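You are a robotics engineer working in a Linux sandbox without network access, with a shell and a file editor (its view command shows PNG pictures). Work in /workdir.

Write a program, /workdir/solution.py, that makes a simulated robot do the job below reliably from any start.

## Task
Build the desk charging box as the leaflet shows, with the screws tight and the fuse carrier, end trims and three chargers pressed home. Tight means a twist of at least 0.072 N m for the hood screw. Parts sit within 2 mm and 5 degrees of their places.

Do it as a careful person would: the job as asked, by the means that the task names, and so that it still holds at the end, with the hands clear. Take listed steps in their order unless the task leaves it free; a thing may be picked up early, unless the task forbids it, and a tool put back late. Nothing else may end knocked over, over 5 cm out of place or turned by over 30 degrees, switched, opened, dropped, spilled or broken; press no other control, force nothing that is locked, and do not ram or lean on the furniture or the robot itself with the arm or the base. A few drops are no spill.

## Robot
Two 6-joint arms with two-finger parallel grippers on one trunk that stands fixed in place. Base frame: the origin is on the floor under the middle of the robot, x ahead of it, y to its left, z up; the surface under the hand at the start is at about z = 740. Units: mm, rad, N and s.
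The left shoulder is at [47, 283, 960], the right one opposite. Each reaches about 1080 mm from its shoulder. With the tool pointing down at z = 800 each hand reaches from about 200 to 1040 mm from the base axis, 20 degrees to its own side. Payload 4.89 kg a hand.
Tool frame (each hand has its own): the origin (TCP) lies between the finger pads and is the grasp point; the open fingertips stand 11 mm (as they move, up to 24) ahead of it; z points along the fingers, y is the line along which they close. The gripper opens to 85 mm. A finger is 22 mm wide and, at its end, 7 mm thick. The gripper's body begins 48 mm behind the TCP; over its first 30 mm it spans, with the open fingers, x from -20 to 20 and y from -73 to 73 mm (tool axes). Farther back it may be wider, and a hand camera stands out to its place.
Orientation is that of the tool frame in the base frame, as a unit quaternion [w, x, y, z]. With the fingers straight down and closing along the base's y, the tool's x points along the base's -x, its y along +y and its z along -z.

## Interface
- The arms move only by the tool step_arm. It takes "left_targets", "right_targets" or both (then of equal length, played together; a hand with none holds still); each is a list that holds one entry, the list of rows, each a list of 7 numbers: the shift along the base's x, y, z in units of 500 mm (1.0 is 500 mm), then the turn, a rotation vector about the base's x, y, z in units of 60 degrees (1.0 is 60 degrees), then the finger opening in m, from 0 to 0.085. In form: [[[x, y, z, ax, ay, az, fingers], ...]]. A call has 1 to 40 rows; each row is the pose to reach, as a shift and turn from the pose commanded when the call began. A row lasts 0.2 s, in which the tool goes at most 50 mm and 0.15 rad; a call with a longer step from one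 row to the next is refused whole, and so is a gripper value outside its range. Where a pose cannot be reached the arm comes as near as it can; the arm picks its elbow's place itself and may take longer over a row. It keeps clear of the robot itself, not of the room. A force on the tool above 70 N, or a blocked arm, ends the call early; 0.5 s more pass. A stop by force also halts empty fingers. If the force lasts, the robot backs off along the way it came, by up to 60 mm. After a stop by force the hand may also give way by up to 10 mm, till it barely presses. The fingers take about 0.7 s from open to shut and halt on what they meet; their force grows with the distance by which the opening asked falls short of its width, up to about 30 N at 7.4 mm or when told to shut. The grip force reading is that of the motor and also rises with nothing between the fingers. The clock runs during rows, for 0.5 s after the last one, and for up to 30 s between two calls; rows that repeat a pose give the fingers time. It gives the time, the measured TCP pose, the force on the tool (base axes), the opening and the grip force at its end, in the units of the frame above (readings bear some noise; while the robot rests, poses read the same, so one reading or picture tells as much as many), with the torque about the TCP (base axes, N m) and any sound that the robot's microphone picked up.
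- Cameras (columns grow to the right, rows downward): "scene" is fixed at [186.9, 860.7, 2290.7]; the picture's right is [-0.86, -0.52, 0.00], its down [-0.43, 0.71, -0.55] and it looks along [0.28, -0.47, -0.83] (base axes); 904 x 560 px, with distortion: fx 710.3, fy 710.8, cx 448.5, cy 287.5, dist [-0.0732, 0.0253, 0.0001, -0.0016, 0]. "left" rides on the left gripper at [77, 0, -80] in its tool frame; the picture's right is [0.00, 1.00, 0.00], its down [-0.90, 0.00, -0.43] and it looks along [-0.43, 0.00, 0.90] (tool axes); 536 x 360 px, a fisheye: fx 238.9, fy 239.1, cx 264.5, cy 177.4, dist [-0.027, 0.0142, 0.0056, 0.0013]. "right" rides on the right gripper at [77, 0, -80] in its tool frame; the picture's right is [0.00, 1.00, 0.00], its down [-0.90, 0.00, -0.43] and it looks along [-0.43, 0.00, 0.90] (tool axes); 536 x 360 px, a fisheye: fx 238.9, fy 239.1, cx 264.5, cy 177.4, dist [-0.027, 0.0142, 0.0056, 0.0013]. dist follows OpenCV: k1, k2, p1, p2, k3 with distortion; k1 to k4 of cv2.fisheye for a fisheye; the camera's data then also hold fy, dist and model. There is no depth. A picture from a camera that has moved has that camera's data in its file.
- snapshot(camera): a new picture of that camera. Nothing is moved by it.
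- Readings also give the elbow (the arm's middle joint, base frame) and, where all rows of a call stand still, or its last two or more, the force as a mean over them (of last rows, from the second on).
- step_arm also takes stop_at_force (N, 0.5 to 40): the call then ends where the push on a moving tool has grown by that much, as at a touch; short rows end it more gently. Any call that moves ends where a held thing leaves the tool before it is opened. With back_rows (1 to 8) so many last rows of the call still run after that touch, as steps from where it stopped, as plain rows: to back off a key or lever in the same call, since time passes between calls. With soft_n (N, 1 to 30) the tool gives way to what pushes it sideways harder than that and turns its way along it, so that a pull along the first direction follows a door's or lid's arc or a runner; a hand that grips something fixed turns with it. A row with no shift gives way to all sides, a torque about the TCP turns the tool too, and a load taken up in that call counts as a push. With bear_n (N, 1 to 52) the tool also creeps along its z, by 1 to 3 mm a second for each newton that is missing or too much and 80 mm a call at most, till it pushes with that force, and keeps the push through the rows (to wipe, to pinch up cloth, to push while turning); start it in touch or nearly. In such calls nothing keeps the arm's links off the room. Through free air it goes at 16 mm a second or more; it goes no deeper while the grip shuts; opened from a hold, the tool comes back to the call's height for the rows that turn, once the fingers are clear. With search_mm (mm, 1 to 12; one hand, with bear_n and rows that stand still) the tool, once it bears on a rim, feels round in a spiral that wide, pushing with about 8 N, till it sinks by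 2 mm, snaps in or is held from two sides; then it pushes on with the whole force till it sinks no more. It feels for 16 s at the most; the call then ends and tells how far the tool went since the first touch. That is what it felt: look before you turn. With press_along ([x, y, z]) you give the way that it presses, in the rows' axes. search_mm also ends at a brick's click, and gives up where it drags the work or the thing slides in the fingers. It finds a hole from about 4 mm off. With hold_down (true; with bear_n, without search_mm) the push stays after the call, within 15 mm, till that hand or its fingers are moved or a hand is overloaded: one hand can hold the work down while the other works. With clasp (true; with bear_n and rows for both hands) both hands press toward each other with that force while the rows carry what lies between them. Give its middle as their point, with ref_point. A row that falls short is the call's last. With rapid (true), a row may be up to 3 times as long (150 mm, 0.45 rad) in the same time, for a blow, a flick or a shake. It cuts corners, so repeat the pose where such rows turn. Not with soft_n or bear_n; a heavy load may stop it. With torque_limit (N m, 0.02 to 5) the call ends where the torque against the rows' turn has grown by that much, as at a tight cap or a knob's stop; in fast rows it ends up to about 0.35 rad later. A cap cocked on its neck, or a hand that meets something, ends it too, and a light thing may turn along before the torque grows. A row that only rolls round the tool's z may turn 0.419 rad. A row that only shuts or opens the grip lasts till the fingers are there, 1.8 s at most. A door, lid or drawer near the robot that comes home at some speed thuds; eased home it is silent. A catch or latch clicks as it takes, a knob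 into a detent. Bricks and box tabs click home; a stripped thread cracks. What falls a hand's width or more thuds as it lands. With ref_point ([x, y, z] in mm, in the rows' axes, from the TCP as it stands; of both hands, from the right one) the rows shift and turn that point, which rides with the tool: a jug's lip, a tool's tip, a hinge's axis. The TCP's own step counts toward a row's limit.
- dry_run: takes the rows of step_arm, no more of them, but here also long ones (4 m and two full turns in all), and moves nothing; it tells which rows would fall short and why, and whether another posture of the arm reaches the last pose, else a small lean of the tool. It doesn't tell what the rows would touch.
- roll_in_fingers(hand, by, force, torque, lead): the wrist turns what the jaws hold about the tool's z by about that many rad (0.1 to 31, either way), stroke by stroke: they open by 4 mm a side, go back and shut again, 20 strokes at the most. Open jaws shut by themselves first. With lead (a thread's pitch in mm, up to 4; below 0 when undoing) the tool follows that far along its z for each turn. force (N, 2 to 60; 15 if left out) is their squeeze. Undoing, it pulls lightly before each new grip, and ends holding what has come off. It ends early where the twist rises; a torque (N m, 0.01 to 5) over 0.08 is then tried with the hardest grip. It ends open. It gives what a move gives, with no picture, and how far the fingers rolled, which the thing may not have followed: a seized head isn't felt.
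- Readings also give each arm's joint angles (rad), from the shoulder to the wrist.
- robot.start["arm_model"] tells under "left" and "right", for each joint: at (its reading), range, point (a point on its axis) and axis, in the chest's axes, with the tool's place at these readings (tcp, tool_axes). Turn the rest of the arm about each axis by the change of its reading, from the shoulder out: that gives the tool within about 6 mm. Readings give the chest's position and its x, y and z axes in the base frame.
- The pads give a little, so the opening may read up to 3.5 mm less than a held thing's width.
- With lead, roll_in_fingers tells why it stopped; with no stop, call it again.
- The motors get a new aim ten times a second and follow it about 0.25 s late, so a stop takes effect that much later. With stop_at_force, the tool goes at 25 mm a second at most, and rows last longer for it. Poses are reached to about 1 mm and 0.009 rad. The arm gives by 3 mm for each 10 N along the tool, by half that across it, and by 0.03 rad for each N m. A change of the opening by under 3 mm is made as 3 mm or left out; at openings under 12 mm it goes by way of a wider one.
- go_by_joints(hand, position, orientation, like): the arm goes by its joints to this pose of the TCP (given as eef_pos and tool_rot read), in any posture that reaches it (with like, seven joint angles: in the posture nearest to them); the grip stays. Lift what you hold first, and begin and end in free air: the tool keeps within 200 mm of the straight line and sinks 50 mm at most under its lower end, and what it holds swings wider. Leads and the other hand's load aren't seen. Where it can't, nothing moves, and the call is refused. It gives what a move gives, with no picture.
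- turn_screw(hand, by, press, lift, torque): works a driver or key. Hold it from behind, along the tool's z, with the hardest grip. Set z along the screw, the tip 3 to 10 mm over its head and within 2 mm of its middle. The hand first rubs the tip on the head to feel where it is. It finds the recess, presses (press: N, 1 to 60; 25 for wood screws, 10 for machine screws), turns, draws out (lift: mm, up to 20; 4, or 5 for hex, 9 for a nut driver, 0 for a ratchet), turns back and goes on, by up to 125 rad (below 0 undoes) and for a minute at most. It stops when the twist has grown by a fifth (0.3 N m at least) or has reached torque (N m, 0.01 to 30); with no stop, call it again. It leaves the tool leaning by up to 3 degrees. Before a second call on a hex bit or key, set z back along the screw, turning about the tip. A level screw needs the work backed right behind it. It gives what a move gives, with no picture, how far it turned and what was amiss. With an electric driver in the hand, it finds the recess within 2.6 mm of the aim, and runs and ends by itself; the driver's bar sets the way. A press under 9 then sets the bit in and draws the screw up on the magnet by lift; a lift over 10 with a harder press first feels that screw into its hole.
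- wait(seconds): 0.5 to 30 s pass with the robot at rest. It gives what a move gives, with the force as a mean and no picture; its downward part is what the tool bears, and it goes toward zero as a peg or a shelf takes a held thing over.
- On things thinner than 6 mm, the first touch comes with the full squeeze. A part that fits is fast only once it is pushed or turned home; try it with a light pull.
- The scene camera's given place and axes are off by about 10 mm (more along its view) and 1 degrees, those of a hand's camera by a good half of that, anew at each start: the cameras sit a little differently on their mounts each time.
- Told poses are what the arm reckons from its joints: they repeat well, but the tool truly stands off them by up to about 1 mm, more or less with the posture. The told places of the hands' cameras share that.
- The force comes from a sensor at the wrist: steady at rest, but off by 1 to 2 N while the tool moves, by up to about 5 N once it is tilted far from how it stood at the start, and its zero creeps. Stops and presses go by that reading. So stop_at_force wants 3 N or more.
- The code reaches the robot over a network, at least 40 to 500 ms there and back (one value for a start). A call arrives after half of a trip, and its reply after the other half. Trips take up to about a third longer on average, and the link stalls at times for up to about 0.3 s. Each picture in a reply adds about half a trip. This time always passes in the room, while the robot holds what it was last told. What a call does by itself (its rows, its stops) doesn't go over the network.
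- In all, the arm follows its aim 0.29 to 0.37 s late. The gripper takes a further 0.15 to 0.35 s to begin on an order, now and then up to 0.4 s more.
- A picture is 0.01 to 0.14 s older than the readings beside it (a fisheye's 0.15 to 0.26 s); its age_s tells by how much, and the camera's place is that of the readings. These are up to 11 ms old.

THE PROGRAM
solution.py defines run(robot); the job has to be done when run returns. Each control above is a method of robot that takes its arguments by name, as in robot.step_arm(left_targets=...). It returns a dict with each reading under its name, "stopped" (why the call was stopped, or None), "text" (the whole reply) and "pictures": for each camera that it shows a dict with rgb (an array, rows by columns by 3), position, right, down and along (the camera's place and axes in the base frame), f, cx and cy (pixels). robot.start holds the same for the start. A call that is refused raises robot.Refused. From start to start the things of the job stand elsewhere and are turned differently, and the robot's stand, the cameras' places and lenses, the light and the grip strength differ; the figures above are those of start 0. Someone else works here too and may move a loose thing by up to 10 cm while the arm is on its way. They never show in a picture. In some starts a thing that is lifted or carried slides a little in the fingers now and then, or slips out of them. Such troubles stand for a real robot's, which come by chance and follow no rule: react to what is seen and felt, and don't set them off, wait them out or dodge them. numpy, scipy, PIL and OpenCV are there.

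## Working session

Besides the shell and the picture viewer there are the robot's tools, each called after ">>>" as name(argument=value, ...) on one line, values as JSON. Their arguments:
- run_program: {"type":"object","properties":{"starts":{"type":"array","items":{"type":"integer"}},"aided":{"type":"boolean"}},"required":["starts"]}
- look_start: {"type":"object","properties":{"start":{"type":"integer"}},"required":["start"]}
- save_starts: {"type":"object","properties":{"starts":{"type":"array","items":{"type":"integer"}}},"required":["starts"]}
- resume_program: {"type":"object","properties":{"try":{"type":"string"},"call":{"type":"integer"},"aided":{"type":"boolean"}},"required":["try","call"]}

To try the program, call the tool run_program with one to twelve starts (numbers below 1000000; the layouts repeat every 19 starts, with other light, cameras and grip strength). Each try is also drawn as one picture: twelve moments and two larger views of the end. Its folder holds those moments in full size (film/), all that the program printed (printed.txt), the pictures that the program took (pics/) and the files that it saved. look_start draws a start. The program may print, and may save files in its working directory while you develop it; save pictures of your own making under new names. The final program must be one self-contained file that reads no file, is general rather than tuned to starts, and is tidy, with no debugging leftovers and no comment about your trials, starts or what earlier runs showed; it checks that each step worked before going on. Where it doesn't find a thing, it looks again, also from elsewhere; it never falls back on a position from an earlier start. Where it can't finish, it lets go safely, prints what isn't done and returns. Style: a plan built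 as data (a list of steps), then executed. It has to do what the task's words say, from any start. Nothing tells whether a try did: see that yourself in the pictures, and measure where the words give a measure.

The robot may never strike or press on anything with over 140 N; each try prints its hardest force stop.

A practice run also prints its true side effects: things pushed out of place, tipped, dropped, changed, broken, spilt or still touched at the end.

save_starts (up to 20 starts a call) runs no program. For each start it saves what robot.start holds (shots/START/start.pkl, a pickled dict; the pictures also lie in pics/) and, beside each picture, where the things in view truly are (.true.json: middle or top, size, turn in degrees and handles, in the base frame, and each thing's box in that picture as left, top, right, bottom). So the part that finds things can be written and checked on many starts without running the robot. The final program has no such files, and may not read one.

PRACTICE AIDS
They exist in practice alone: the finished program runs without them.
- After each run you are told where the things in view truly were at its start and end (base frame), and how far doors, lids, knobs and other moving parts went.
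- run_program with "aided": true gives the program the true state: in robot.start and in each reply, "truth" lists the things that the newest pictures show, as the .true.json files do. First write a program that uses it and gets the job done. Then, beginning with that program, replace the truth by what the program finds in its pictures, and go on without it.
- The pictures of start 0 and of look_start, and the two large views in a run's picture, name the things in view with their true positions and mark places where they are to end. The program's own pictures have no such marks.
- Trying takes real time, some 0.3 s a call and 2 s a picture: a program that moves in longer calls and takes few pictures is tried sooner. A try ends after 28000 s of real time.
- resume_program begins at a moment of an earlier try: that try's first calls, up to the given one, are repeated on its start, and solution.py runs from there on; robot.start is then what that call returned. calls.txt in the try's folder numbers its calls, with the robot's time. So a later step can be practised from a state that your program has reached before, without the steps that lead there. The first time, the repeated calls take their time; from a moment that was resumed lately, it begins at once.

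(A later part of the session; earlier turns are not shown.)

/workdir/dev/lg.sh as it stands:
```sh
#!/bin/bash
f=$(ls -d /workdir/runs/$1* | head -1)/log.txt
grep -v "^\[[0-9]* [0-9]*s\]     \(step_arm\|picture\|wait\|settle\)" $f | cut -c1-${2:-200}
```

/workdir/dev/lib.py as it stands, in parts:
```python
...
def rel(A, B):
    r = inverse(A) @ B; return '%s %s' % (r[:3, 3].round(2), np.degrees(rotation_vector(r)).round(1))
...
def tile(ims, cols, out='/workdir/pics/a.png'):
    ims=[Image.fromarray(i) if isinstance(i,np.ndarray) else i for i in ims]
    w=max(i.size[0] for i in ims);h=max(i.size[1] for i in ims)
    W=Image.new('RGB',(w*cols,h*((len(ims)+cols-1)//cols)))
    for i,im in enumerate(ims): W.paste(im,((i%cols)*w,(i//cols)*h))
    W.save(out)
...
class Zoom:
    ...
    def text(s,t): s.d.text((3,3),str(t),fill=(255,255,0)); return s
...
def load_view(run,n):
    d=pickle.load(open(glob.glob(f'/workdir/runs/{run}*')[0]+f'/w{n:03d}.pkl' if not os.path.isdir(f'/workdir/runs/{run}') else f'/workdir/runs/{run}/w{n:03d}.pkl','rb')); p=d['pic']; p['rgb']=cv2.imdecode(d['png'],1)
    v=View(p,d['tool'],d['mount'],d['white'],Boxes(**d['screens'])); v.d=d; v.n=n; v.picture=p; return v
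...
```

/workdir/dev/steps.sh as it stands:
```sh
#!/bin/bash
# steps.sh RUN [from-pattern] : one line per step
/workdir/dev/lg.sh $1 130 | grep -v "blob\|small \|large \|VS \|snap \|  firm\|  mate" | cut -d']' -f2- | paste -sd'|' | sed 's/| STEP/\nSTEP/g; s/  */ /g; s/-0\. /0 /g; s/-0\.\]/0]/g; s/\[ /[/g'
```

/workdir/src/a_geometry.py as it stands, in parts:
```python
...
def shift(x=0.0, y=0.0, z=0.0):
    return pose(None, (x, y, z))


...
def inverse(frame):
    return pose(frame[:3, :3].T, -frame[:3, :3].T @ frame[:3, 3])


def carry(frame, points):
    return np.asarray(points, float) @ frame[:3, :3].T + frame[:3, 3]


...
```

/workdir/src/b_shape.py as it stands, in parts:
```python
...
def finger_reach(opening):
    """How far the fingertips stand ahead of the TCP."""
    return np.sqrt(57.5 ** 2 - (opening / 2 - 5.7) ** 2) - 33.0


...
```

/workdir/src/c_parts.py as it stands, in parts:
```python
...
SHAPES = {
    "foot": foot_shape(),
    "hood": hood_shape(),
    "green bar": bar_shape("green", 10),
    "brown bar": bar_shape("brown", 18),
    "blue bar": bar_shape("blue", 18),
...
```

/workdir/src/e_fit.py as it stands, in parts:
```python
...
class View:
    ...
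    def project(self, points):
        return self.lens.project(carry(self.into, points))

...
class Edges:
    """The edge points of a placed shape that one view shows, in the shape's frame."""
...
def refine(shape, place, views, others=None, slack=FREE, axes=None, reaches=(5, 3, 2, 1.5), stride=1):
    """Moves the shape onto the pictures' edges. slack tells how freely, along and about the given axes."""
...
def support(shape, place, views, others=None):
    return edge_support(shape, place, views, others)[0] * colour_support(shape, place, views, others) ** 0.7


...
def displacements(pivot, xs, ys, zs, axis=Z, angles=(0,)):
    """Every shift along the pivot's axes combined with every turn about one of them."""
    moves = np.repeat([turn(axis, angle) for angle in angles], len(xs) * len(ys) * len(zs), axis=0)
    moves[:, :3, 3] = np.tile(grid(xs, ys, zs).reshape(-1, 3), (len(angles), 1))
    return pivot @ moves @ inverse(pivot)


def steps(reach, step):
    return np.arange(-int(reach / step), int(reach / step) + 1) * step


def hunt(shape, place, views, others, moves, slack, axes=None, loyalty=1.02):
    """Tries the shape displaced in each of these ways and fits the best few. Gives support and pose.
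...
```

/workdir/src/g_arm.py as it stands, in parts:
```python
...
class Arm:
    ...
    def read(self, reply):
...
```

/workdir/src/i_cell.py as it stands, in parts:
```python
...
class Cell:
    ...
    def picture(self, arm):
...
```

```bash
cd /workdir; cat dev/ed.py; dev/steps.sh 031_start2 | grep "tighten\|carrier" | cut -c1-900; grep -n "hardest at 70" runs/031_start1/log.txt | head -1 | cut -c1-600
```

```text
def edit(p, *pairs):
    p='/workdir/'+p; s=open(p).read()
    for a,b in pairs:
        if isinstance(a,tuple):
            i=s.index(a[0]); j=s.index(a[1],i+1) if a[1] else len(s); s=s[:i]+b+s[j:]
        else:
            assert s.count(a)>=1,(p,a); s=s.replace(a,b)
    open(p,'w').write(s)
STEP fit fuse carrier (-118.5, 0, 21.7) 0| take fuse carrier left 26.0 [21. 0. 14.5] y180.0 t90.0 4.5| confirm 0.77 [0.06 -0.41 -0.58] [-0.2 0 0 ]| in hand 0.78 [0 -0.06 -0.57] [0 0. 0]| hand over to 12.0 [0. 0. 40.5] y90.0 t180.0 at [551. 3.6 921.8] y0.8 t55.4| in hand 0.80 [0. -0.04 -0.08] [0 0 0]| taker sees 0.65 [0.43 0.21 0.07] [-0.4 -0.6 0.3]| in hand 0.69 [-0.01 -0.98 0. ] [0 0 0.]| in hand 0.70 [-0.04 -0.93 -2.3 ] [0.9 0. 0.1]| box 0.60 [-0.06 0.67 -0.06] [0 0 0.2]| in hand 0.61 [0.01 -0.01 0. ] [0 0 0]| box 0.61 [0.06 0.2 -0.04] [0. 0 0.]| touch [-0.2 -0.6 9.3]| bear [0.2 -0.4 9.1] [-0.6 -1.6 9. ]| bear 16 [0.4 -0.1 9. ] [-2.3 -2.9 15.5]| bear 24 [1.5 0.6 6.8] [0.9 -1.6 22.6]| box 0.54 [0.21 -0.19 -0.21] [0. 0 0.]| SEAT fuse carrier 0.38 at seat 0.34 [-0.06 -0.64 1.37] [0 -0.4 -0.4]| DONE fit fuse carrier d[-2.2 -0.9 -4.9] yaw 1 tilt 0/35
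STEP press fuse carrier (-118.5, 0, 21.7) 0| box 0.60 [-0.23 0.35 -0.05] [0. 0. 0.]| press touch [0.3 0 8.3]| pressed [0.8 0.5 7.4] [-7.8 -5.1 38.1]| PRESSED fuse carrier True 8.2| press touch [-0.5 -0.3 8.7]| pressed [0.4 0.2 7.5] [-8.3 -4.7 48.9]| PRESSED fuse carrier True 8.4| TROUBLE press fuse carrier the fuse carrier does not go home
STEP fit fuse carrier (-118.5, 0, 21.7) 0| examine fuse carrier 0.62 [597.4 -46.2 766.8] y-71.5 t27.3| take fuse carrier right 12.0 [0. 0. 44.5] y-90.0 t180.0 7.0| confirm 0.66 [-0.23 0.27 0.15] [0 0. 0.1]| in hand 0.69 [0.03 0.25 0 ] [0. 0 0.]| in hand 0.60 [-0.02 -0.12 0. ] [0 0. 0]| box 0.59 [0.03 -0.76 -0.05] [0. 0. 0.]| in hand 0.68 [0. 0.01 0. ] [0 0. 0.]| box 0.59 [0.28 0.08 -0.01] [0. 0. 0]| touch [0 -0.5 9.6]| bear [0.3 -0.3 9.4] [-1.1 -2.3 9.7]| bear 16 [0.5 -0.1 9.3] [-2.1 -2.3 15.4]| bear 24 [1.6 0.6 5.2] [0. -1.7 23.9]| box 0.54 [0.03 -0.07 -0.05] [0. 0. 0.]| SEAT fuse carrier 0.55 at seat 0.36 [-0.16 -2.74 5.16] [0.2 0.3 -0.5]| DONE fit fuse carrier d[-1.8 -0.6 -7.1] yaw 1 tilt 0/9
STEP press fuse carrier (-118.5, 0, 21.7) 1| box 0.59 [-0.3 0.19 -0.04] [0. 0. 0.1]| press touch [-0.1 0.1 8. ]| pressed [-0.3 0.2 -1.1] [-8.4 -5.1 38. ]| PRESSED fuse carrier True -0.6| DONE press fuse carrier d[-0.7 -0.9 -0.1] yaw 1 tilt 0/0
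STEP tighten screw (-160, -15, 35.0) 0| examine stand 0.70 [889.8 -295.8 740. ] y174.6 t0.0| examine driver 0.78 [890.1 -296.6 740.5] y-5.2 t0.5| take driver right 42.0 [-2.6 0. 207.9] y180.0 t160.0 7.0| confirm 0.80 [0.54 0.26 -0.52] [0.1 -0.1 0 ]| in hand 0.71 [-0.47 0.22 -0.1 ] [0.1 0.3 -0.2]| in hand 0.79 [0.47 0 0.06] [0 -0.2 0 ]| box 0.75 [-0.77 0.85 -0.04] [0 0. 0.]| HEAD 0.87 [0.26 1.12 0 ] [0. 0 0.]| in hand 0.80 [-0.25 -0.07 -0.13] [0 0.1 -0.1]| touch [-0.2 0.2 6.1]| drive [-0.4 0. 3.2] [-0.7 -1.4 8.9] 0.04000000000000001| drive [-0.3 0.4 0.5] [-0.3 -0.8 9.2] 0.17| drive [-0.3 0.3 0.5] [-0.8 -1.2 11.4] 0.31000000000000005| eased [-0.8 -1.6 9.8] 0.28| untwist [-0.6 -1.5 9.3] 0.11000000000000001| untwist [-0.3 -1.1 9.2] 0.03| out [0.4 -1.1 -1.9] 0.05000000000000002| DONE tighten screw d[0.7 -0.9 0.9] yaw -59 tilt 0/0
STEP tighten screw (-160, 15, 35.0) 0| in hand 0.54 [-2.47 0.25 -0.12] [0.1 0.6 0 ]| box 0.77 [-0.33 0.25 -0.03] [0 0. 0]| HEAD 0.88 [0.5 1.01 0 ] [0. 0 0.]| in hand 0.49 [-3.16 -1.3 -0.95] [-0.4 1. 0.1]| touch [0 0.2 12.7]| drive [-0.2 1. 10.4] [-1.3 -0.4 7.1] 0.06| drive [0.9 0.9 7.7] [0.2 -1.8 10.3] 0.04000000000000001| drive [1.2 0.6 7.8] [0.1 -1.9 10.1] 0.03| drive [1. 1.2 7.7] [0.2 -1.9 10.4] 0.04000000000000001| drive [1.3 0.9 7.8] [-0.2 -1.9 10.2] 0.03| drive [1.2 0.9 7.8] [-0.3 -1.8 10.7] 0.03| eased [-0.3 -2.1 10.6] 0.04000000000000001| untwist [0. -1.8 10.4] 0.04999999999999999| untwist [-0.2 -1.5 9.5] -0.010000000000000009| out [0.5 -1.8 -2.9] 0.0| TROUBLE tighten screw the screw did not come tight
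STEP tighten screw (-160, 15, 35.0) 1| examine charger 0.34 [499.8 -326.5 762. ] y0.5 t90.0| searching charger| in hand 0.45 [2. -0.33 -0.23] [-0.1 -0.5 -0.2]| box 0.79 [0.01 0.13 -0.03] [0 0. 0]| HEAD 0.87 [0.77 2.82 0 ] [0. 0 0.]| in hand 0.45 [3.62 0.71 -2.18] [0.2 -1.1 0.1]| touch [-0.1 0. 5.1]| drive [0.1 -1.1 5. ] [-0.4 -4.5 9.1] -0.020000000000000004| drive [-0.4 -1.3 5. ] [-0.7 -4.2 9.4] -0.05| drive [-0.3 -1.2 5. ] [-0.4 -4.6 10.2] -0.03| drive [0.4 -1. 5. ] [-1.2 -4.4 9.7] -0.05| drive [0. -1. 5.] [-1.2 -5. 11.6] -0.03| drive [0.1 -1.6 5. ] [-1. -4.5 11.4] -0.060000000000000005| eased [-1.4 -4.7 12.2] -0.07| out [0.7 -2.6 0.2] 0.0| TROUBLE tighten screw the screw did not come tight
STEP tighten screw (-160, 15, 35.0) 2| in hand 0.45 [0.61 -1.26 -0.02] [-0.4 -0.2 -0.2]| box 0.76 [0.55 -0.17 -0.02] [0 0. 0.]| HEAD 0.87 [0.6 2.96 0 ] [0. 0 0.]| in hand 0.52 [1.72 -0.06 0.91] [0 -0.4 -0.1]| touch [-0.6 -0.7 10. ]| drive [-0.7 -0.6 6.8] [-1.7 -2.2 7.2] 0.19| drive [-0.8 -0.2 6.7] [-1.4 -2.9 11.6] 0.32999999999999996| eased [-1.9 -2.9 9.5] 0.26999999999999996| untwist [-1.5 -3.1 9.3] 0.06999999999999999| untwist [-1.7 -2.4 9.4] 0.05| untwist [-1.7 -2.1 9.7] 0.0| out [-0.7 -1.9 -2.6] 0.009999999999999995| TROUBLE tighten screw the screw did not come tight
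STEP tighten screw (-160, 15, 35.0) 3| in hand 0.52 [1.63 0.94 -0.72] [0.3 -0.6 0.6]| box 0.78 [-0.3 0.19 -0.02] [0 0. 0]| HEAD 0.84 [0.64 3.03 0 ] [0 0 0]| in hand 0.45 [-7.66 0.02 -0.46] [0. 2.3 0. ]| touch [-0.2 -0.2 8.5]| drive [0.5 -0.9 4.4] [-1.4 -4.7 10.6] -0.05| drive [0.5 -0.9 4.4] [-1.2 -4.3 11.3] -0.07| drive [0.5 -0.9 4.4] [-1.4 -4.7 11.6] -0.05| drive [0.8 -0.8 4.4] [-1.1 -4.4 10.8] -0.05| drive [0.9 -0.8 4.4] [-1.1 -4.8 10.9] -0.05| drive [0.9 -0.8 4.4] [-1.1 -4.7 11. ] -0.05| eased [-1.2 -4.6 11.1] -0.04000000000000001| out [0.4 -2.9 -2. ] 0.010000000000000009| TROUBLE tighten screw the screw did not come tight
STEP tighten screw (-160, 15, 35.0) 4| in hand 0.46 [-0.8 -0.57 0.19] [-0.2 0.2 -0.2]| box 0.79 [0.31 -0.55 -0.02] [0 0 0]| HEAD 0.87 [0.57 2.71 0 ] [0. 0 0]| in hand 0.46 [0.07 -0.22 0.04] [-0.1 0 -0.3]| touch [0.6 0.5 4.5]| drive [0.9 -0.8 4.5] [-0.8 -4.7 11.8] -0.010000000000000009| drive [1.3 -0.7 4.5] [-1.2 -4.5 12.5] -0.020000000000000004| drive [0.7 -1.1 4.5] [-0.3 -5.3 11.2] 0.03| drive [0.4 -0.5 4.5] [-1. -5.3 11.9] 0.0| drive [0.8 -1.1 4.5] [-0.5 -4.9 9.5] 0.009999999999999995| drive [0.4 -0.4 4.5] [-0.3 -3.7 8.9] -0.04000000000000001| eased [-0.9 -4.4 9.4] -0.030000000000000006| out [-1. -1.9 -2.3] 0.03| TROUBLE tighten screw the screw did not come tight
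STEP tighten screw (-160, 15, 35.0) 5| in hand 0.46 [-0.75 -0.4 -0.31] [-0.1 0.4 -0.1]| box 0.79 [0.19 0.33 -0.02] [0 0. 0.]| HEAD 0.85 [0.59 2.26 0 ] [0. 0 0]| in hand 0.46 [0.26 0.78 0.27] [0.3 -0.2 -0.2]| touch [-0.4 -0.2 4.5]| drive [0.4 -1. 4.6] [-0.6 -4.9 11.7] -0.03| drive [-0.6 -1.3 4.5] [-0.7 -4.7 11.7] -0.039999999999999994| drive [-0.6 -1. 4.5] [-0.6 -4.3 10.1] -0.03| drive [-0.1 -1.3 4.5] [-0.8 -5. 11.6] -0.01999999999999999| drive [-0.1 -1.3 4.5] [-0.5 -4.8 11. ] -0.01999999999999999| drive [-0.1 -1.3 4.5] [-0.6 -5. 11.2] -0.009999999999999995| eased [-0.5 -4.6 9.7] -0.03| out [0.3 -1.5 -1.8] 0.010000000000000009| TROUBLE tighten screw the screw did not come tight
STEP tighten screw (-160, 15, 35.0) 6| in hand 0.47 [0.66 -0.78 -0.05] [-0.2 -0.2 0. ]| box 0.79 [0.19 -0.15 -0.02] [0 0. 0.]| HEAD 0.84 [0.79 2.96 0 ] [0 0 0]| in hand 0.47 [0.43 0.41 0.2 ] [0.1 -0.2 -0.1]| touch [0.7 0. 4.7]| drive [0.4 -1.1 4.8] [-1. -4.7 12.4] -0.010000000000000009| drive [0. -1.7 4.7] [-1. -4.3 10.5] -0.04000000000000001| drive [0.2 -1.7 4.7] [-0.6 -4.5 9.4] -0.03| drive [-0.1 -1.6 4.7] [-1.4 -4.7 12. ] -0.020000000000000004| drive [-0.2 -1.7 4.7] [-1.6 -4.7 10.3] -0.05| drive [0.7 1.1 4.4] [0.2 0.4 9.4] -0.010000000000000009| eased [0.7 1.4 8.1] 0.01999999999999999| out [-1. -0.1 -2.1] 0.0| TROUBLE tighten screw the screw did not come tight| in hand 0.46 [1.76 2.01 0.3 ] [0.6 -0.6 0.4]| stand 0.80 [-0.15 0.41 -0.01] [0 0. 0.2]| hole [-0.7 0.7 0 ]| touch [-0.8 -0.6 5.1] [-0.8 -0.4 -1.2]| examine driver 0.80 [888.5 -295.6 740.2] y-4.2 t1.0| END 14
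729:[438 1093s]     step_arm 15 {'bear_n': 50, 'press_along': [0, 0, -1]} l [607.2, 103.3, 814.8] F[-0.3, 1.0, 5.5] M[0.0, -0.11, -0.05] w0.0 g15.6 t 1071.4 STOP stopped in row 15 (left hand): the force on the tool passed its limit at 70 N (the readings are from after the stop); the commanded pose is now the measured one heard: snap | stops so far: 1, the hardest at 70 N | stopped in row 15 (left hand): the force on the tool passed its limit at 70 N (the readings are from after the stop); the commanded pose is now the measured one
```

```bash
cd /workdir; dev/pics.sh 031_start2 "STEP tighten" 4; cat dev/pics.sh; sed -n 1,373p src/e_fit.py | grep -n "^def \|^class " ; sed -n '/^def refine/,/^def search/p' src/e_fit.py
```

```text
 STEP tighten screw (-| #178 right| #179 right| examine stand 0.70 [ | #180 right
#!/bin/bash
# pics.sh RUN "step pattern" [count]: picture numbers with the log line that follows
grep -v "     step_arm\|    settle\|     wait\|  firm" /workdir/runs/$1/log.txt | grep -A${3:-40} -m1 "$2" | cut -d']' -f2- | cut -c1-${4:-22} | paste -sd'|' | sed 's/  */ /g; s/picture /#/g'
23:def likeness(colours, name):
32:class View:
63:class Edges:
94:def matched_edges(shape, place, views, others, reach, stride=1):
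103:def refine(shape, place, views, others=None, slack=FREE, axes=None, reaches=(5, 3, 2, 1.5), stride=1):
131:def edge_support(shape, place, views, others=None):
140:def facing_skin(shape, place, view, others=None):
149:def colour_support(shape, place, views, others=None):
163:def support(shape, place, views, others=None):
167:def sphere_points(count):
176:class Patch:
218:def displacements(pivot, xs, ys, zs, axis=Z, angles=(0,)):
225:def steps(reach, step):
229:def hunt(shape, place, views, others, moves, slack, axes=None, loyalty=1.02):
262:def dark_spot(place, radius, views, others, reach=3.5):
284:def box_frames(normals, weights, count):
328:def search(shape, point, views, others=None):
364:def best_attitude(shape, place, turns, views, others):
def refine(shape, place, views, others=None, slack=FREE, axes=None, reaches=(5, 3, 2, 1.5), stride=1):
    """Moves the shape onto the pictures' edges. slack tells how freely, along and about the given axes."""
    first = place
    axes = np.eye(3) if axes is None else axes[:3, :3]
    stiffness = np.diag(1 / np.square(slack)) * 2
    for reach in reaches:
        data = matched_edges(shape, place, views, others, reach, stride)
        if not data:
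            break
        for spread in (0.6 * reach, 0.4 * reach, 0.3 * reach):
            pivot = pose(axes, carry(place, shape.middle))
            drift = inverse(pivot) @ place @ inverse(first) @ pivot
            system, target = stiffness.copy(), -stiffness @ np.r_[drift[:3, 3], rotation_vector(drift)]
            for edges in data:
                view, normals, weight = edges.view, edges.normals, edges.weight
                points = carry(place, edges.points)
                seen = carry(view.into, points)
                misses = edges.places - ((view.lens.project(seen) - edges.pixels) * normals).sum(1)[:, None]
                trust = edges.quality / (1 + (misses / spread) ** 2) ** 2
                best = (np.arange(len(trust)), trust.argmax(1))
                pull = view.lens.slope(seen, normals) @ view.into[:3, :3] @ axes
                rows = np.c_[pull, np.cross((points - pivot[:3, 3]) @ axes, pull)]
                system += rows.T @ (rows * (weight * trust[best])[:, None])
                target += rows.T @ (weight * trust[best] * misses[best])
            place = pivot @ twist(np.linalg.solve(system, target)) @ inverse(pivot) @ place
    return place


def edge_support(shape, place, views, others=None):
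    """The share of the shape's visible edges that the pictures show, and how much edge was in sight."""
    found = total = 0.0
    for edges in matched_edges(shape, place, views, others, 2):
        found += edges.weight @ (edges.quality * np.exp(-(edges.places / 1.2) ** 2)).max(1)
        total += edges.weight.sum()
    return found / (total + 5), total


def facing_skin(shape, place, view, others=None):
    eye = carry(inverse(place), view.eye)
    lifted = shape.skin + 0.25 * shape.normals
    seen = (unit(eye - shape.skin) * shape.normals).sum(1) > 0.2
    seen[seen] = view.sees(carry(place, lifted[seen]), others)
    seen[seen] = ~shape.boxes.hide(eye, lifted[seen])
    return np.flatnonzero(seen)


def colour_support(shape, place, views, others=None):
    """How well the pictures show the shape's colours on its faces; small patches count for more than their size."""
    sums, counts = np.zeros((2, len(shape.colours)))
    for view in views:
        seen = facing_skin(shape, place, view, others)
        colours = view.colours(carry(place, shape.skin[seen]))
        for index, name in enumerate(shape.colours):
            chosen = shape.tints[seen] == index
            sums[index] += likeness(colours[chosen], name).sum()
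            counts[index] += chosen.sum()
    weights = np.sqrt(counts)
    return weights @ (sums / np.maximum(counts, 1)) / (weights.sum() + 0.2)


def support(shape, place, views, others=None):
    return edge_support(shape, place, views, others)[0] * colour_support(shape, place, views, others) ** 0.7


def sphere_points(count):
    height = (np.arange(count) + 0.5) / count
    angle = np.arange(count) * np.pi * (3 - np.sqrt(5))
    return np.stack([np.sqrt(1 - height ** 2) * np.cos(angle), np.sqrt(1 - height ** 2) * np.sin(angle), height], 1)


CUBE_TURNS = Rotation.create_group("O").as_matrix()


class Patch:
    """The piece of a picture round a point, with its edges sorted by direction."""

    def __init__(self, view, point, radius, colours):
        self.view = view
        scale = view.lens.focal[0] / np.linalg.norm(point - view.eye)
        middle, half = view.project(point), 1.25 * (radius + 14) * scale + 4
        self.corner = np.clip(np.round(middle - half), 0, view.lens.size - 8).astype(int)
        far = np.clip(np.round(middle + half), self.corner + 8, view.lens.size).astype(int)
        image = cv2.GaussianBlur(view.image[self.corner[1]:far[1], self.corner[0]:far[0]], (0, 0), 0.8)
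        self.likeness = [likeness(image / view.white, name) for name in colours]
        down, right = np.gradient(image, axis=(0, 1))
        xx, xy, yy = (cv2.GaussianBlur((a * b).sum(2), (0, 0), 1.0) for a, b in ((right, right), (right, down), (down, down)))
        self.angle = np.arctan2(2 * xy, xx - yy) / 2
        contrast = np.hypot(2 * xy, xx - yy) / (1.5 + 0.015 * image.mean(2)) ** 2
        self.strength = contrast / (contrast + 4) * (np.hypot(2 * xy, xx - yy) / (xx + yy + 1e-6)) ** 4
        self.blur = max(1.0, 1.3 * scale)

    def planes(self, point, radius, colour):
        """For edge pixels on or beside the colour: the normal of the plane through eye and edge, and a weight."""
        beside = cv2.dilate(cv2.blur(self.likeness[colour], (3, 3)), np.ones((5, 5)))
        row, column = np.nonzero(self.strength * beside > 0.15)
        pixels, angle = np.c_[column, row] + self.corner, self.angle[row, column]
        rays = self.view.rays(pixels)
        normals = unit(np.cross(rays, self.view.rays(pixels + np.c_[-np.sin(angle), np.cos(angle)])))
        depth = np.linalg.norm(point - self.view.eye)
        aside = np.linalg.norm(np.cross(rays, point - self.view.eye), axis=1)
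        weights = (self.strength * beside)[row, column] * np.exp(-(aside / (radius + 3)) ** 6)
        return normals, weights * self.view.sees(self.view.eye + depth * rays)

    def edge_maps(self):
        bins = np.arange(8) * np.pi / 8
        maps = [self.strength * np.maximum(np.cos(2 * (self.angle - b)), 0) ** 3 for b in bins]
        size = 2 * int(self.blur / 1.5) + 1
        return np.stack([cv2.GaussianBlur(cv2.dilate(m.astype(np.float32), np.ones((size, size))), (0, 0), self.blur / 1.5)
                         for m in maps])

    def look_up(self, maps, layers, pixels):
        spot = np.clip(np.round(pixels - self.corner).astype(int), 0, np.array(maps.shape[:0:-1]) - 1)
        return maps[layers, spot[..., 1], spot[..., 0]]


def displacements(pivot, xs, ys, zs, axis=Z, angles=(0,)):
    """Every shift along the pivot's axes combined with every turn about one of them."""
    moves = np.repeat([turn(axis, angle) for angle in angles], len(xs) * len(ys) * len(zs), axis=0)
    moves[:, :3, 3] = np.tile(grid(xs, ys, zs).reshape(-1, 3), (len(angles), 1))
    return pivot @ moves @ inverse(pivot)


def steps(reach, step):
    return np.arange(-int(reach / step), int(reach / step) + 1) * step


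def hunt(shape, place, views, others, moves, slack, axes=None, loyalty=1.02):
    """Tries the shape displaced in each of these ways and fits the best few. Gives support and pose.

    A displaced fit wins only if its support is greater by the factor loyalty.
    """
    lines, length, tints, area = np.zeros(len(moves)), 5.0, np.zeros(len(moves)), 1.0
    for view in views:
        edges, skin = Edges(shape, place, view, others, 2), facing_skin(shape, place, view, others)
        if len(edges.points) < 5 or not len(skin):
            continue
        chosen = slice(None, None, len(edges.points) // 300 + 1)
        skin = skin[np.random.default_rng(0).permutation(len(skin))[:300]]
        points = carry(place, np.r_[edges.points[chosen], shape.skin[skin]])
        nearest = points[np.argsort(np.linalg.norm(points - view.eye, axis=1))[len(points) // 4]]
        piece = Patch(view, nearest, 2 * shape.radius + np.ptp(moves[:, :3, :3] @ nearest + moves[:, :3, 3], axis=0).max(),
                      shape.colours)
        into = (view.into @ moves).astype(np.float32)
        pixels = view.lens.project(points.astype(np.float32) @ into[:, :3, :3].transpose(0, 2, 1) + into[:, None, :3, 3])
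        layers = np.round(np.arctan2(*edges.normals[chosen].T[::-1]) * 8 / np.pi).astype(int) % 8
        weights = np.bincount(shape.tints[skin])[shape.tints[skin]] ** -0.5
        lines += piece.look_up(piece.edge_maps(), layers, pixels[:, :len(layers)]) @ edges.weight[chosen]
        tints += piece.look_up(np.stack(piece.likeness), shape.tints[skin], pixels[:, len(layers):]) @ weights
        length, area = length + edges.weight[chosen].sum(), area + weights.sum()
    trials = []
    for index in np.argsort(-lines * tints)[:40]:
        if len(trials) < 3 and all(max(gap(moves[index] @ place, other)) > 3 for other in trials):
            trials.append(moves[index] @ place)
    trials = [refine(shape, trial, views, others, slack, axes, (3, 2, 1.5)) for trial in [place, *trials]]
    scores = [support(shape, trial, views, others) for trial in trials]
    best = int(np.argmax(np.array(scores) * np.r_[loyalty, np.ones(len(scores) - 1)]))
    return scores[best], trials[best]


def dark_spot(place, radius, views, others, reach=3.5):
    """The middle of a round hole near the origin of a pose, in its xy plane; None if it does not show."""
    offsets = steps(reach + radius + 2, 0.2)
    plane = grid(offsets, offsets, [0])[:, :, 0]
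    distance = np.linalg.norm(grid(*[steps(radius + 2, 0.2)] * 2), axis=2)
    disc, ring = (mask.astype(np.float32) for mask in (distance < radius, (distance > radius) & (distance < radius + 2)))
    contrast, count = 0.0, 1e-6
    for view in views:
        points = carry(place, plane.reshape(-1, 3))
        seen = view.sees(points + 0.3 * place[:3, 2], others).reshape(plane.shape[:2]).astype(np.float32)
        light = view.colours(points).mean(1).reshape(seen.shape)
        if seen.mean() > 0.5:
            light = np.minimum(light / np.median(light[seen > 0]), 1) * seen
            inner, outer = (cv2.matchTemplate(light, mask, cv2.TM_CCORR) / (cv2.matchTemplate(seen, mask, cv2.TM_CCORR) + 20)
                            for mask in (disc, ring))
            contrast, count = contrast + outer - inner, count + 1
    if np.max(contrast) / count < 0.35:
        return None
    best = np.array(np.unravel_index(contrast.argmax(), contrast.shape))
    return carry(place, (*(best - (len(contrast) - 1) / 2) * 0.2, 0))


def box_frames(normals, weights, count):
    """The likeliest sets of three square directions for edges that lie in the given planes."""
    normals, weights = normals[weights > 0.05], weights[weights > 0.05]
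    stride = len(weights) // 1500 + 1
    normals, weights = normals[::stride].astype(np.float32), weights[::stride].astype(np.float32)

    def votes(directions):
        return np.exp(-(directions.astype(np.float32) @ normals.T / 0.06) ** 2)

    def polish(frame):
        for _ in range(6):
            along = normals @ frame
            axis = abs(along).argmin(1)
            miss = along[np.arange(len(axis)), axis]
            rows, trust = np.cross(frame.T[axis], normals), weights * np.exp(-(miss / 0.08) ** 2)
            step = np.linalg.solve(rows.T @ (rows * trust[:, None]) + 0.3 * np.eye(3), -rows.T @ (trust * miss))
            frame = Rotation.from_rotvec(step).as_matrix() @ frame
        return frame, votes(frame.T).max(0) @ weights

    directions = sphere_points(2500)
    tally = votes(directions) @ weights
    firsts = [Z]
    while len(firsts) < 7:
        firsts.append(directions[tally.argmax()])
        tally[abs(directions @ firsts[-1]) > np.cos(0.2)] = 0
    found = []
    for first in firsts:
        u = unit(np.cross(first, (0.6, 0.7, 0.1)))
        angles = np.radians(np.arange(0, 180, 2))[:, None]
        circle = np.cos(angles) * u + np.sin(angles) * np.cross(first, u)
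        seen = votes(circle)
        tally = np.maximum(np.maximum(seen[:45], seen[45:]), votes(first[None])) @ weights
        for _ in range(2):
            best = tally.argmax()
            frame = np.column_stack([circle[best], circle[best + 45], first])
            found.append((frame, np.inf) if first is Z else polish(frame))
            tally[np.arange(best - 6, best + 7) % 45] = 0
    frames = []
    for frame, _ in sorted(found, key=lambda item: -item[1]):
        if all(abs(frame.T @ other).max(1).min() < np.cos(0.1) for other in frames):
            frames.append(frame)
    return frames[:count]


def search(shape, point, views, others=None):
```

```bash
cd /workdir; dev/pics.sh 031_start2 "STEP tighten" 90; python3 - <<'E'
exec(open('/workdir/dev/lib.py').read())
ims=[]
for n in (183,184,185,186,187,188):
    v=load_view('031_start2',n); im=Image.fromarray(v.picture['rgb']); d=ImageDraw.Draw(im)
    for k,T in v.d['held']:
        for x,y in v.project(carry(T,Edges(SHAPES[k],T,v,None).points)): d.point((x,y),fill=(0,255,0))
    d.text((3,3),str(n),fill=(255,0,0)); ims.append(im)
tile(ims,3)
E
```

```text
 STEP tighten screw (-| #178 right| #179 right| examine stand 0.70 [ | #180 right| #181 right| examine driver 0.78 [| take driver right 42.| #182 right| confirm 0.80 [ 0.54| #183 right| in hand 0.71 [-0.47| #184 right| in hand 0.79 [ 0.47| box 0.75 [-0.77 0.| HEAD 0.87 [ 0.26 1.1| #185 right| in hand 0.80 [-0.25| touch [-0.2 0.2 6| drive [-0.4 0. 3| drive [-0.3 0.4 0| drive [-0.3 0.3 0| eased [-0.8 -1.6 9| untwist [-0.6 -1.5 | untwist [-0.3 -1.1 | out [ 0.4 -1.1 -1.9| DONE tighten screw d[| snap 680 {}| STEP tighten screw (-| #186 right| in hand 0.54 [-2.47| box 0.77 [-0.33 0.| HEAD 0.88 [ 0.5 1.0| #187 right| in hand 0.49 [-3.16| touch [-0. 0.2 12| drive [-0.2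 1. 10| drive [0.9 0.9 7.7]| drive [1.2 0.6 7.8]| drive [1. 1.2 7.7]| drive [1.3 0.9 7.8]| drive [1.2 0.9 7.8]| eased [-0.3 -2.1 10| untwist [ 0. -1.8 | untwist [-0.2 -1.5 | out [ 0.5 -1.8 -2.9| TROUBLE tighten screw| STEP tighten screw (-| #188 left| #189 left| examine charger 0.34 | searching charger| #190 left| #191 left| #192 left| blob white 0.71 [ 5| #193 left| #194 left| small charger 0.66 [ | #195 right| in hand 0.45 [ 2. | box 0.79 [ 0.01 0.| HEAD 0.87 [ 0.77 2.8| #196 right| in hand 0.45 [ 3.62| touch [-0.1 0. 5| drive [ 0.1 -1.1 5| drive [-0.4 -1.3 5| drive [-0.3 -1.2 5| drive [ 0.4 -1. 5| drive [ 0. -1. 5.]| drive [ 0.1 -1.6 5| eased [-1.4 -4.7 12| out [ 0.7 -2.6 0.2| TROUBLE tighten screw| STEP tighten screw (-| #197 right| in hand 0.45 [ 0.61| box 0.76 [ 0.55 -0.| HEAD 0.87 [ 0.6 2.9| #198 right| in hand 0.52 [ 1.72| touch [-0.6 -0.7 10| drive [-0.7 -0.6 6| drive [-0.8 -0.2 6| eased [-1.9 -2.9 9| untwist [-1.5 -3.1 | untwist [-1.7 -2.4 | untwist [-1.7 -2.1 | out [-0.7 -1.9 -2.6| TROUBLE tighten screw
```

View /workdir/pics/a.png

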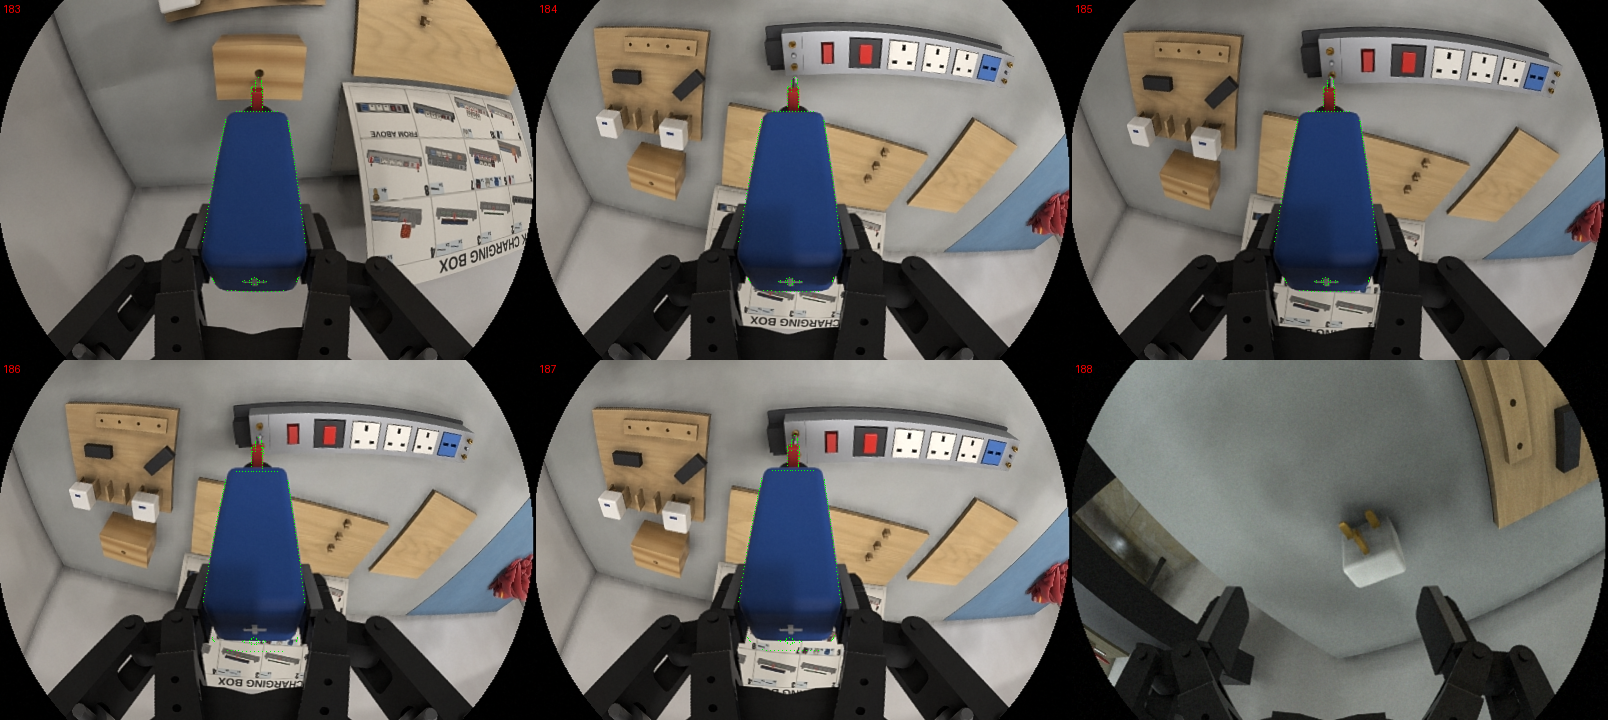

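```bash
cd /workdir; cat > /tmp/d2.py <<'E'
exec(open('/workdir/dev/lib.py').read())
v0=load_view('031_start2',185); G=inverse(v0.tool)@v0.d['held'][0][1]; S=SHAPES['driver']
for n in (185,186,187,195,196,197,198,199,200,201,202):
    v=load_view('031_start2',n)
    if not v.d['held'] or v.d['hand']!='right': continue
    place=v.tool@G; t=time.time()
    pads=v.tool@shift(z=finger_reach(42)-10)
    moves=displacements(pads,steps(6,2),[0],steps(12,1.5)+3,Y,steps(6,1.5))
    sc,p=hunt(S,place,[v],None,moves,(4,2,4,0.03,0.1,0.03),v.tool)
    p2=refine(S,p,[v],None,(4,2,4,0.03,0.1,0.03),v.tool,(5,3,2,1.5,1.5))
    print(n,'%.2f'%sc,rel(place,p),'%.2f'%support(S,p2,[v]),rel(place,p2),time.time()-t)
E
python3 /tmp/d2.py; dev/steps.sh 031_start2 | grep -n "charger" | cut -c1-700 | head -4;  dev/steps.sh 031_start7 | grep "TROUBLE" | cut -c1-1300
```

```text
185 0.80 [ 0.05 -0.26 -0.12] [-0.1  0.  -0.1] 0.80 [ 0.05 -0.29 -0.13] [-0.1  0.  -0.1] 0.22028708457946777
186 0.80 [ 0.16 -0.64 -5.88] [-0.2 -0.1 -0. ] 0.80 [ 0.07 -0.69 -5.84] [-0.2 -0.1 -0.1] 0.21927142143249512
187 0.80 [ 0.27 -0.61 -5.89] [-0.2 -0.2 -0. ] 0.79 [ 0.02 -0.62 -5.86] [-0.2 -0.1 -0. ] 0.23946714401245117
195 0.80 [ 9.54 -0.73 -9.2 ] [-0.2 -2.7  0.1] 0.80 [ 9.5  -0.74 -9.18] [-0.2 -2.7  0.1] 0.2577836513519287
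196 0.80 [ 9.46 -0.68 -9.18] [-0.2 -2.7 -0.1] 0.80 [ 9.4  -0.72 -9.17] [-0.2 -2.7 -0.1] 0.22133493423461914
197 0.79 [ 9.16 -0.95 -9.26] [-0.3 -2.6  0. ] 0.79 [ 9.09 -0.97 -9.25] [-0.3 -2.6  0. ] 0.2168419361114502
198 0.79 [ 8.87 -0.93 -9.21] [-0.3 -2.5  0. ] 0.79 [ 8.9  -0.95 -9.21] [-0.3 -2.5  0. ] 0.243760347366333
199 0.82 [ 5.28 -1.19 -9.3 ] [-0.3 -1.5  0. ] 0.82 [ 5.26 -1.21 -9.28] [-0.3 -1.5  0. ] 0.20965194702148438
200 0.81 [ 5.19 -1.08 -9.32] [-0.3 -1.5  0.1] 0.81 [ 5.16 -1.08 -9.31] [-0.3 -1.5  0.1] 0.22029519081115723
201 0.80 [ 4.52 -1.37 -9.23] [-0.4 -1.3  0. ] 0.80 [ 4.49 -1.4  -9.21] [-0.4 -1.3  0. ] 0.21668791770935059
202 0.82 [ 4.55 -1.32 -9.2 ] [-0.4 -1.3 -0. ] 0.82 [ 4.55 -1.36 -9.18] [-0.4 -1.3 -0.1] 0.22837543487548828
19:STEP start screw screw (178, 15, 35.0) 0| take charger right 44.0 [0. 0. 46.1] y180.0 t180.0 7.0| confirm 0.90 [-0.13 0.02 0.05] [-0.1 0.1 -0.2]| in hand 0.75 [0.07 -0.02 0 ] [0 0. 0.]| set aside charger [500.3 -309.4 740. ] y0.0 t0.0| take screw right 8.8 [-23.4 0. 10.8] y-0.0 t102.0 7.0| confirm 0.93 [-0.14 1.13 0.02] [-2.5 -0.2 0.5]| in hand 0.87 [0.02 0.03 0.43] [0 0 0]| set aside screw [479.9 -161.5 743.6] y180.0 t78.0| examine screw 0.97 [480.5 -161.5 742. ] y-179.9 t78.0| take screw right 4.1 [-24.7 0. 0. ] y-0.0 t102.0 7.0| confirm 0.95 [0.11 0.18 0.14] [0.4 -0.2 -0.1]| in hand 0.95 [-0.18 0.08 -0.55] [0 0 0]| hand over to 8.8 [0 -3.5 36.3] y-90.0 t180.0 at [544.1 0.1 923.3] y176.
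22:STEP tighten screw (-160, 15, 35.0) 1| examine charger 0.34 [499.8 -326.5 762. ] y0.5 t90.0| searching charger| in hand 0.45 [2. -0.33 -0.23] [-0.1 -0.5 -0.2]| box 0.79 [0.01 0.13 -0.03] [0 0. 0]| HEAD 0.87 [0.77 2.82 0 ] [0. 0 0.]| in hand 0.45 [3.62 0.71 -2.18] [0.2 -1.1 0.1]| touch [-0.1 0. 5.1]| drive [0.1 -1.1 5. ] [-0.4 -4.5 9.1] -0.020000000000000004| drive [-0.4 -1.3 5. ] [-0.7 -4.2 9.4] -0.05| drive [-0.3 -1.2 5. ] [-0.4 -4.6 10.2] -0.03| drive [0.4 -1. 5. ] [-1.2 -4.4 9.7] -0.05| drive [0. -1. 5.] [-1.2 -5. 11.6] -0.03| drive [0.1 -1.6 5. ] [-1. -4.5 11.4] -0.060000000000000005| eased [-1.4 -4.7 12.2] -0.07| out [0.7 -2.6 0.2] 0.0| TROUBLE tighten screw the screw did not come ti
STEP fit brown bar (34, -12.5, 8.0) 0| examine brown bar 0.54 [782.3 -67.2 762. ] y90.1 t0.0| take brown bar left 5.0 [0. 0. 36.4] y-0.0 t180.0 7.0| confirm 0.57 [0 -0.02 0. ] [0. 0. 0.2]| TROUBLE fit brown bar the brown bar left the fingers
STEP fit blue bar (34, 12.5, 8.0) 0| examine blue bar 0.59 [818.2 -67.1 762. ] y89.8 t0.0| take blue bar right 5.0 [0. 0. 36.4] y180.0 t180.0 7.0| confirm 0.54 [0. -0.55 0. ] [0. 0. -0.1]| TROUBLE fit blue bar the blue bar left the fingers
STEP fit blue bar (34, 12.5, 8.0) 1| searching blue bar| examine blue bar 0.62 [818.3 -66.2 762. ] y90.1 t0.0| take blue bar left 5.0 [0. 0. 36.4] y-0.0 t180.0 7.0| confirm 0.49 [0 -0.03 0 ] [0. 0. 0.4]| TROUBLE fit blue bar the blue bar left the fingers
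STEP fit blue bar (34, 12.5, 8.0) 2| searching blue bar| examine blue bar 0.31 [702.5 -55.8 745.6] y88.8 t3.8| TROUBLE fit blue bar the blue bar does not show clearly
STEP fit switch (-70, 0, 8.0) 0| take switch left 44.8 [0. 0. 34.] y180.0 t180.0 7.0| confirm 0.64 [-0.02 -0.05 -0.56] [0 0 0.3]| in hand 0.62 [0.19 0 0 ] [0 0 0.]| in hand 0.61 [0.04 0.01 0 ] [0. 0 0]| box 0.53 [1.26 -0.32 0 ] [0. 0 -0.1]| in hand 0.61 [-0.02 0.01 0 ] [0. 0 0]| box 0.60 [-0.22 -0.02 0 ] [0. 0 -0.1]| touch [0.3 0. 5.7]| bear [0.9 -0.7 5.3] [-0.5 0.7 9.5]| jiggled [0.7 -0.6 5.5] [0.6 0.3 5.6]| jiggled [0.5 -1.4 5.4] [0.7 -0.5 3.5]| box 0.58 [-1.02 0.5 -0.01] [0. 0. 0.1]| second opinion 0.53 [0.26 0.05 -0.78] [0 -0.6 0.2]| in hand 0.58 [0.85 -0.03 -0.01] [0. 0. 0]| box 0.52 [0.37 -0.1 0. ] [0. 0 0.1]| in hand 0.55 [0.03 0 0. ] [0. 0 0]| box 0.57 [-0.29 -0.2 0.01] [0. 0 -0.1]| touch [0.4 0.2 5. ]| bear [0. -0.2 4.6] [0.9 0.2 7.8]| jiggled [0.3 -0.2 4.7] [0.2 -0.6 5.2]| jiggled [0. -0.6 4.8] [0.3 -0.8 4.4]| box 0.58 [-1.26 0.85 -0.02] [0. 0 0.1]| second opinion 0.54 [-1.12 0.07 0.05] [0. -0.1 0.2]| in hand 0.58 [1.05 -0.04 -0.01] [0. 0. 0]| box 0.53 [0.12 0.18 0 ] [0. 0 0.1]| in hand 0.55 [0.07 -0.02 0. ] [0. 0 0]| box 0.59 [-0.06 0.05 0.01] [0. 0 0]| touch [1. 0.1 5.1]| bear [0.7 0 4.8] [0.3 -0.5 7.5]| jiggled [0.2 -0.2 5.1] [0. -0.8 3.7]| jiggled [0.7 -0.7 5.1] [-0.1 -0.1 4.6]| TROUBLE fit switch the switch does not go into its seat
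STEP fit switch (-70, 0, 8.0) 1| in hand 0.57 [-0.05 -0.01 0. ] [0. 0. 0]| box 0.52 [-0.01 -0.33 0.01] [0. 0 0.1]| in hand 0.57 [0 -0.01 0. ] [0. 0 0]| box 0.58 [-0.04 0.18 0.02] [0. 0. -0.1]| touch [0.6 -0.4 5.2]| bear [0.5 -0.7 4.8] [0.8 0.3 6. ]| jiggled [0.4 -0.9 4.9] [0.2 -0.5 3.7]| jiggled [0.2 -0.9 5. ] [0.4 -0.8 3.2]| box 0.49 [-0.7 0.63 -0.03] [0. 0 0.1]| second opinion 0.58 [-0.92 0.02 -0.51] [0 -0.5 -0.1]| in hand 0.54 [-0.12 -0.04 1.2 ] [-0.1 2.1 -0.1]| box 0.50 [0.05 0.06 0 ] [0. 0 0.1]| in hand 0.55 [-0.62 0. -0.01] [0. 0 0]| box 0.55 [0.04 -0.14 0. ] [0. 0 -0.1]| touch [1.4 0. 5.1]| bear [1.2 -0.2 4.9] [1. 0.3 7.7]| jiggled [1.4 -0.2 5. ] [0.4 -0.5 4. ]| jiggled [1.4 -0.5 5. ] [0.7 -0.7 3.5]| box 0.58 [-1.33 0.95 -0.02] [0. 0. 0.1]| second opinion 0.53 [0.58 0.13 -0.17] [0.3 -1.1 0.3]| in hand 0.62 [0.39 0.01 0 ] [0 0 -0.1]| box 0.50 [0.44 -0.2 0. ] [0. 0 0.]| in hand 0.60 [-0.07 -0.01 0. ] [0 0 0]| box 0.58 [-0.42 0.14 -0.01] [0. 0 0]| touch [0.1 -0.6 5.2]| bear [0.5 -0.8 5.1] [0.1 0.6 8. ]| jiggled [0.3 -1.1 5.1] [1.1 -0.4 4.9]| jiggled [0.1 -1.4 5.2] [0.5 -1.4 4.5]| TROUBLE fit switch the switch does not go into its seat
STEP fit switch (-70, 0, 8.0) 2| set aside switch [495.1 312. 740. ] y0.2 t0.0| examine switch 0.63 [495.2 311.7 740. ] y-0.1 t0.0| take switch left 44.8 [0. 0. 34.] y180.0 t180.0 7.0| confirm 0.59 [-0.05 -0.16 -0.45] [0 0. -0.2]| in hand 0.59 [0.02 0.02 0 ] [0 0 0.]| in hand 0.58 [0.05 0.02 0 ] [0 0 0]| box 0.49 [-0.01 -0.01 0. ] [0. 0 0.1]| in hand 0.59 [-0.04 0 0 ] [0 0. 0]| box 0.51 [-0.15 0.17 0.01] [0. 0 -0.1]| touch [0.2 0.5 6.1]| bear [0.8 -0.2 5.6] [0. 0.5 7.3]| jiggled [0.5 -0.8 5.7] [0.6 -0.5 5.1]| jiggled [0.2 -0.4 5.8] [1.6 0. 3.5]| box 0.52 [-1.31 0.67 0.01] [0. 0. 0.1]| second opinion 0.48 [0.14 0.02 0.37] [-0.1 -0.1 0.2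]| in hand 0.56 [-0.43 0 0 ] [0 0. 0.]| box 0.48 [0.15 0.15 0.01] [0. 0 0.1]| in hand 0.56 [-0.03 -0.01 0 ] [0 0. 0.]| box 0.52 [-0.03 -0.29 0. ] [0. 0 -0.1]| touch [0.6 0.2 6.2]| bear [0.7 -0.8 5.8] [0.8 0.6 7.3]| jiggled [0.3 -1.2 5.9] [1.2 -0.2 5.3]| jiggled [0.2 -1. 6.1] [0.8 -0.1 4.2]| box 0.57 [-1.12 0.77 -0.03] [0. 0 0.1]| second opinion 0.55 [0.63 0.05 -1.41] [0. -0.3 0.1]| in hand 0.54 [0.7 -0.05 0 ] [0 0. 0]| box 0.47 [0.3 0.2 0 ] [0. 0 0.1]| in hand 0.54 [0.06 -0.01 0. ] [0. 0. 0]| box 0.52 [-0.11 -0.05 -0.02] [0. 0 -0.1]| touch [0.4 -0.6 4.7]| bear [0.9 -0.6 4.3] [0.4 -0.1 7.9]| jiggled [0.6 -0.6 4.5] [1. -0.6 3.9]| jiggled [0.8 -0.7 4.5
STEP start screw screw (178, 15, 35.0) 0| TROUBLE start screw screw the fingers do not get at the screw
STEP fit trim (-160, 0, 47.0) 0| take trim right 56.0 [0. 0. 26.] y-0.0 t180.0 7.0| confirm 0.71 [-0.32 0.1 -0.17] [0. -0.1 -0.4]| in hand 0.86 [-1.59 0.02 -2.17] [0.3 -6.3 0.3]| in hand 0.67 [-0.05 0. 0. ] [0. 0 0.]| box 0.60 [0.33 -0.3 -0.03] [0. 0. 0.1]| in hand 0.59 [0.02 0 0 ] [0 0. 0]| box 0.57 [0.08 -0.19 -0.02] [0. 0. 0]| touch [0.2 0.1 4.2]| bear [0.2 0.1 4.2] [-0.5 -0.6 7.6]| bear 16 [0.4 0.1 4.1] [-2.5 -1.1 15.5]| bear 24 [0.5 0. 3.9] [-3.9 -1.4 23. ]| box 0.63 [0.42 0.15 -0.03] [0. 0. 0.1]| SEAT trim 0.43 at seat 0.17 [-3.32 -0.76 0.13] [0.2 -2.8 -0.1]| box 0.62 [0.08 -0.18 -0.03] [0. 0. -0.1]| SEAT trim 0.39 at seat 0.19 [-2.72 -0.06 -0.31] [0.1 -5.7 -0.1]| TROUBLE fit trim the trim does not sit in its seat
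```

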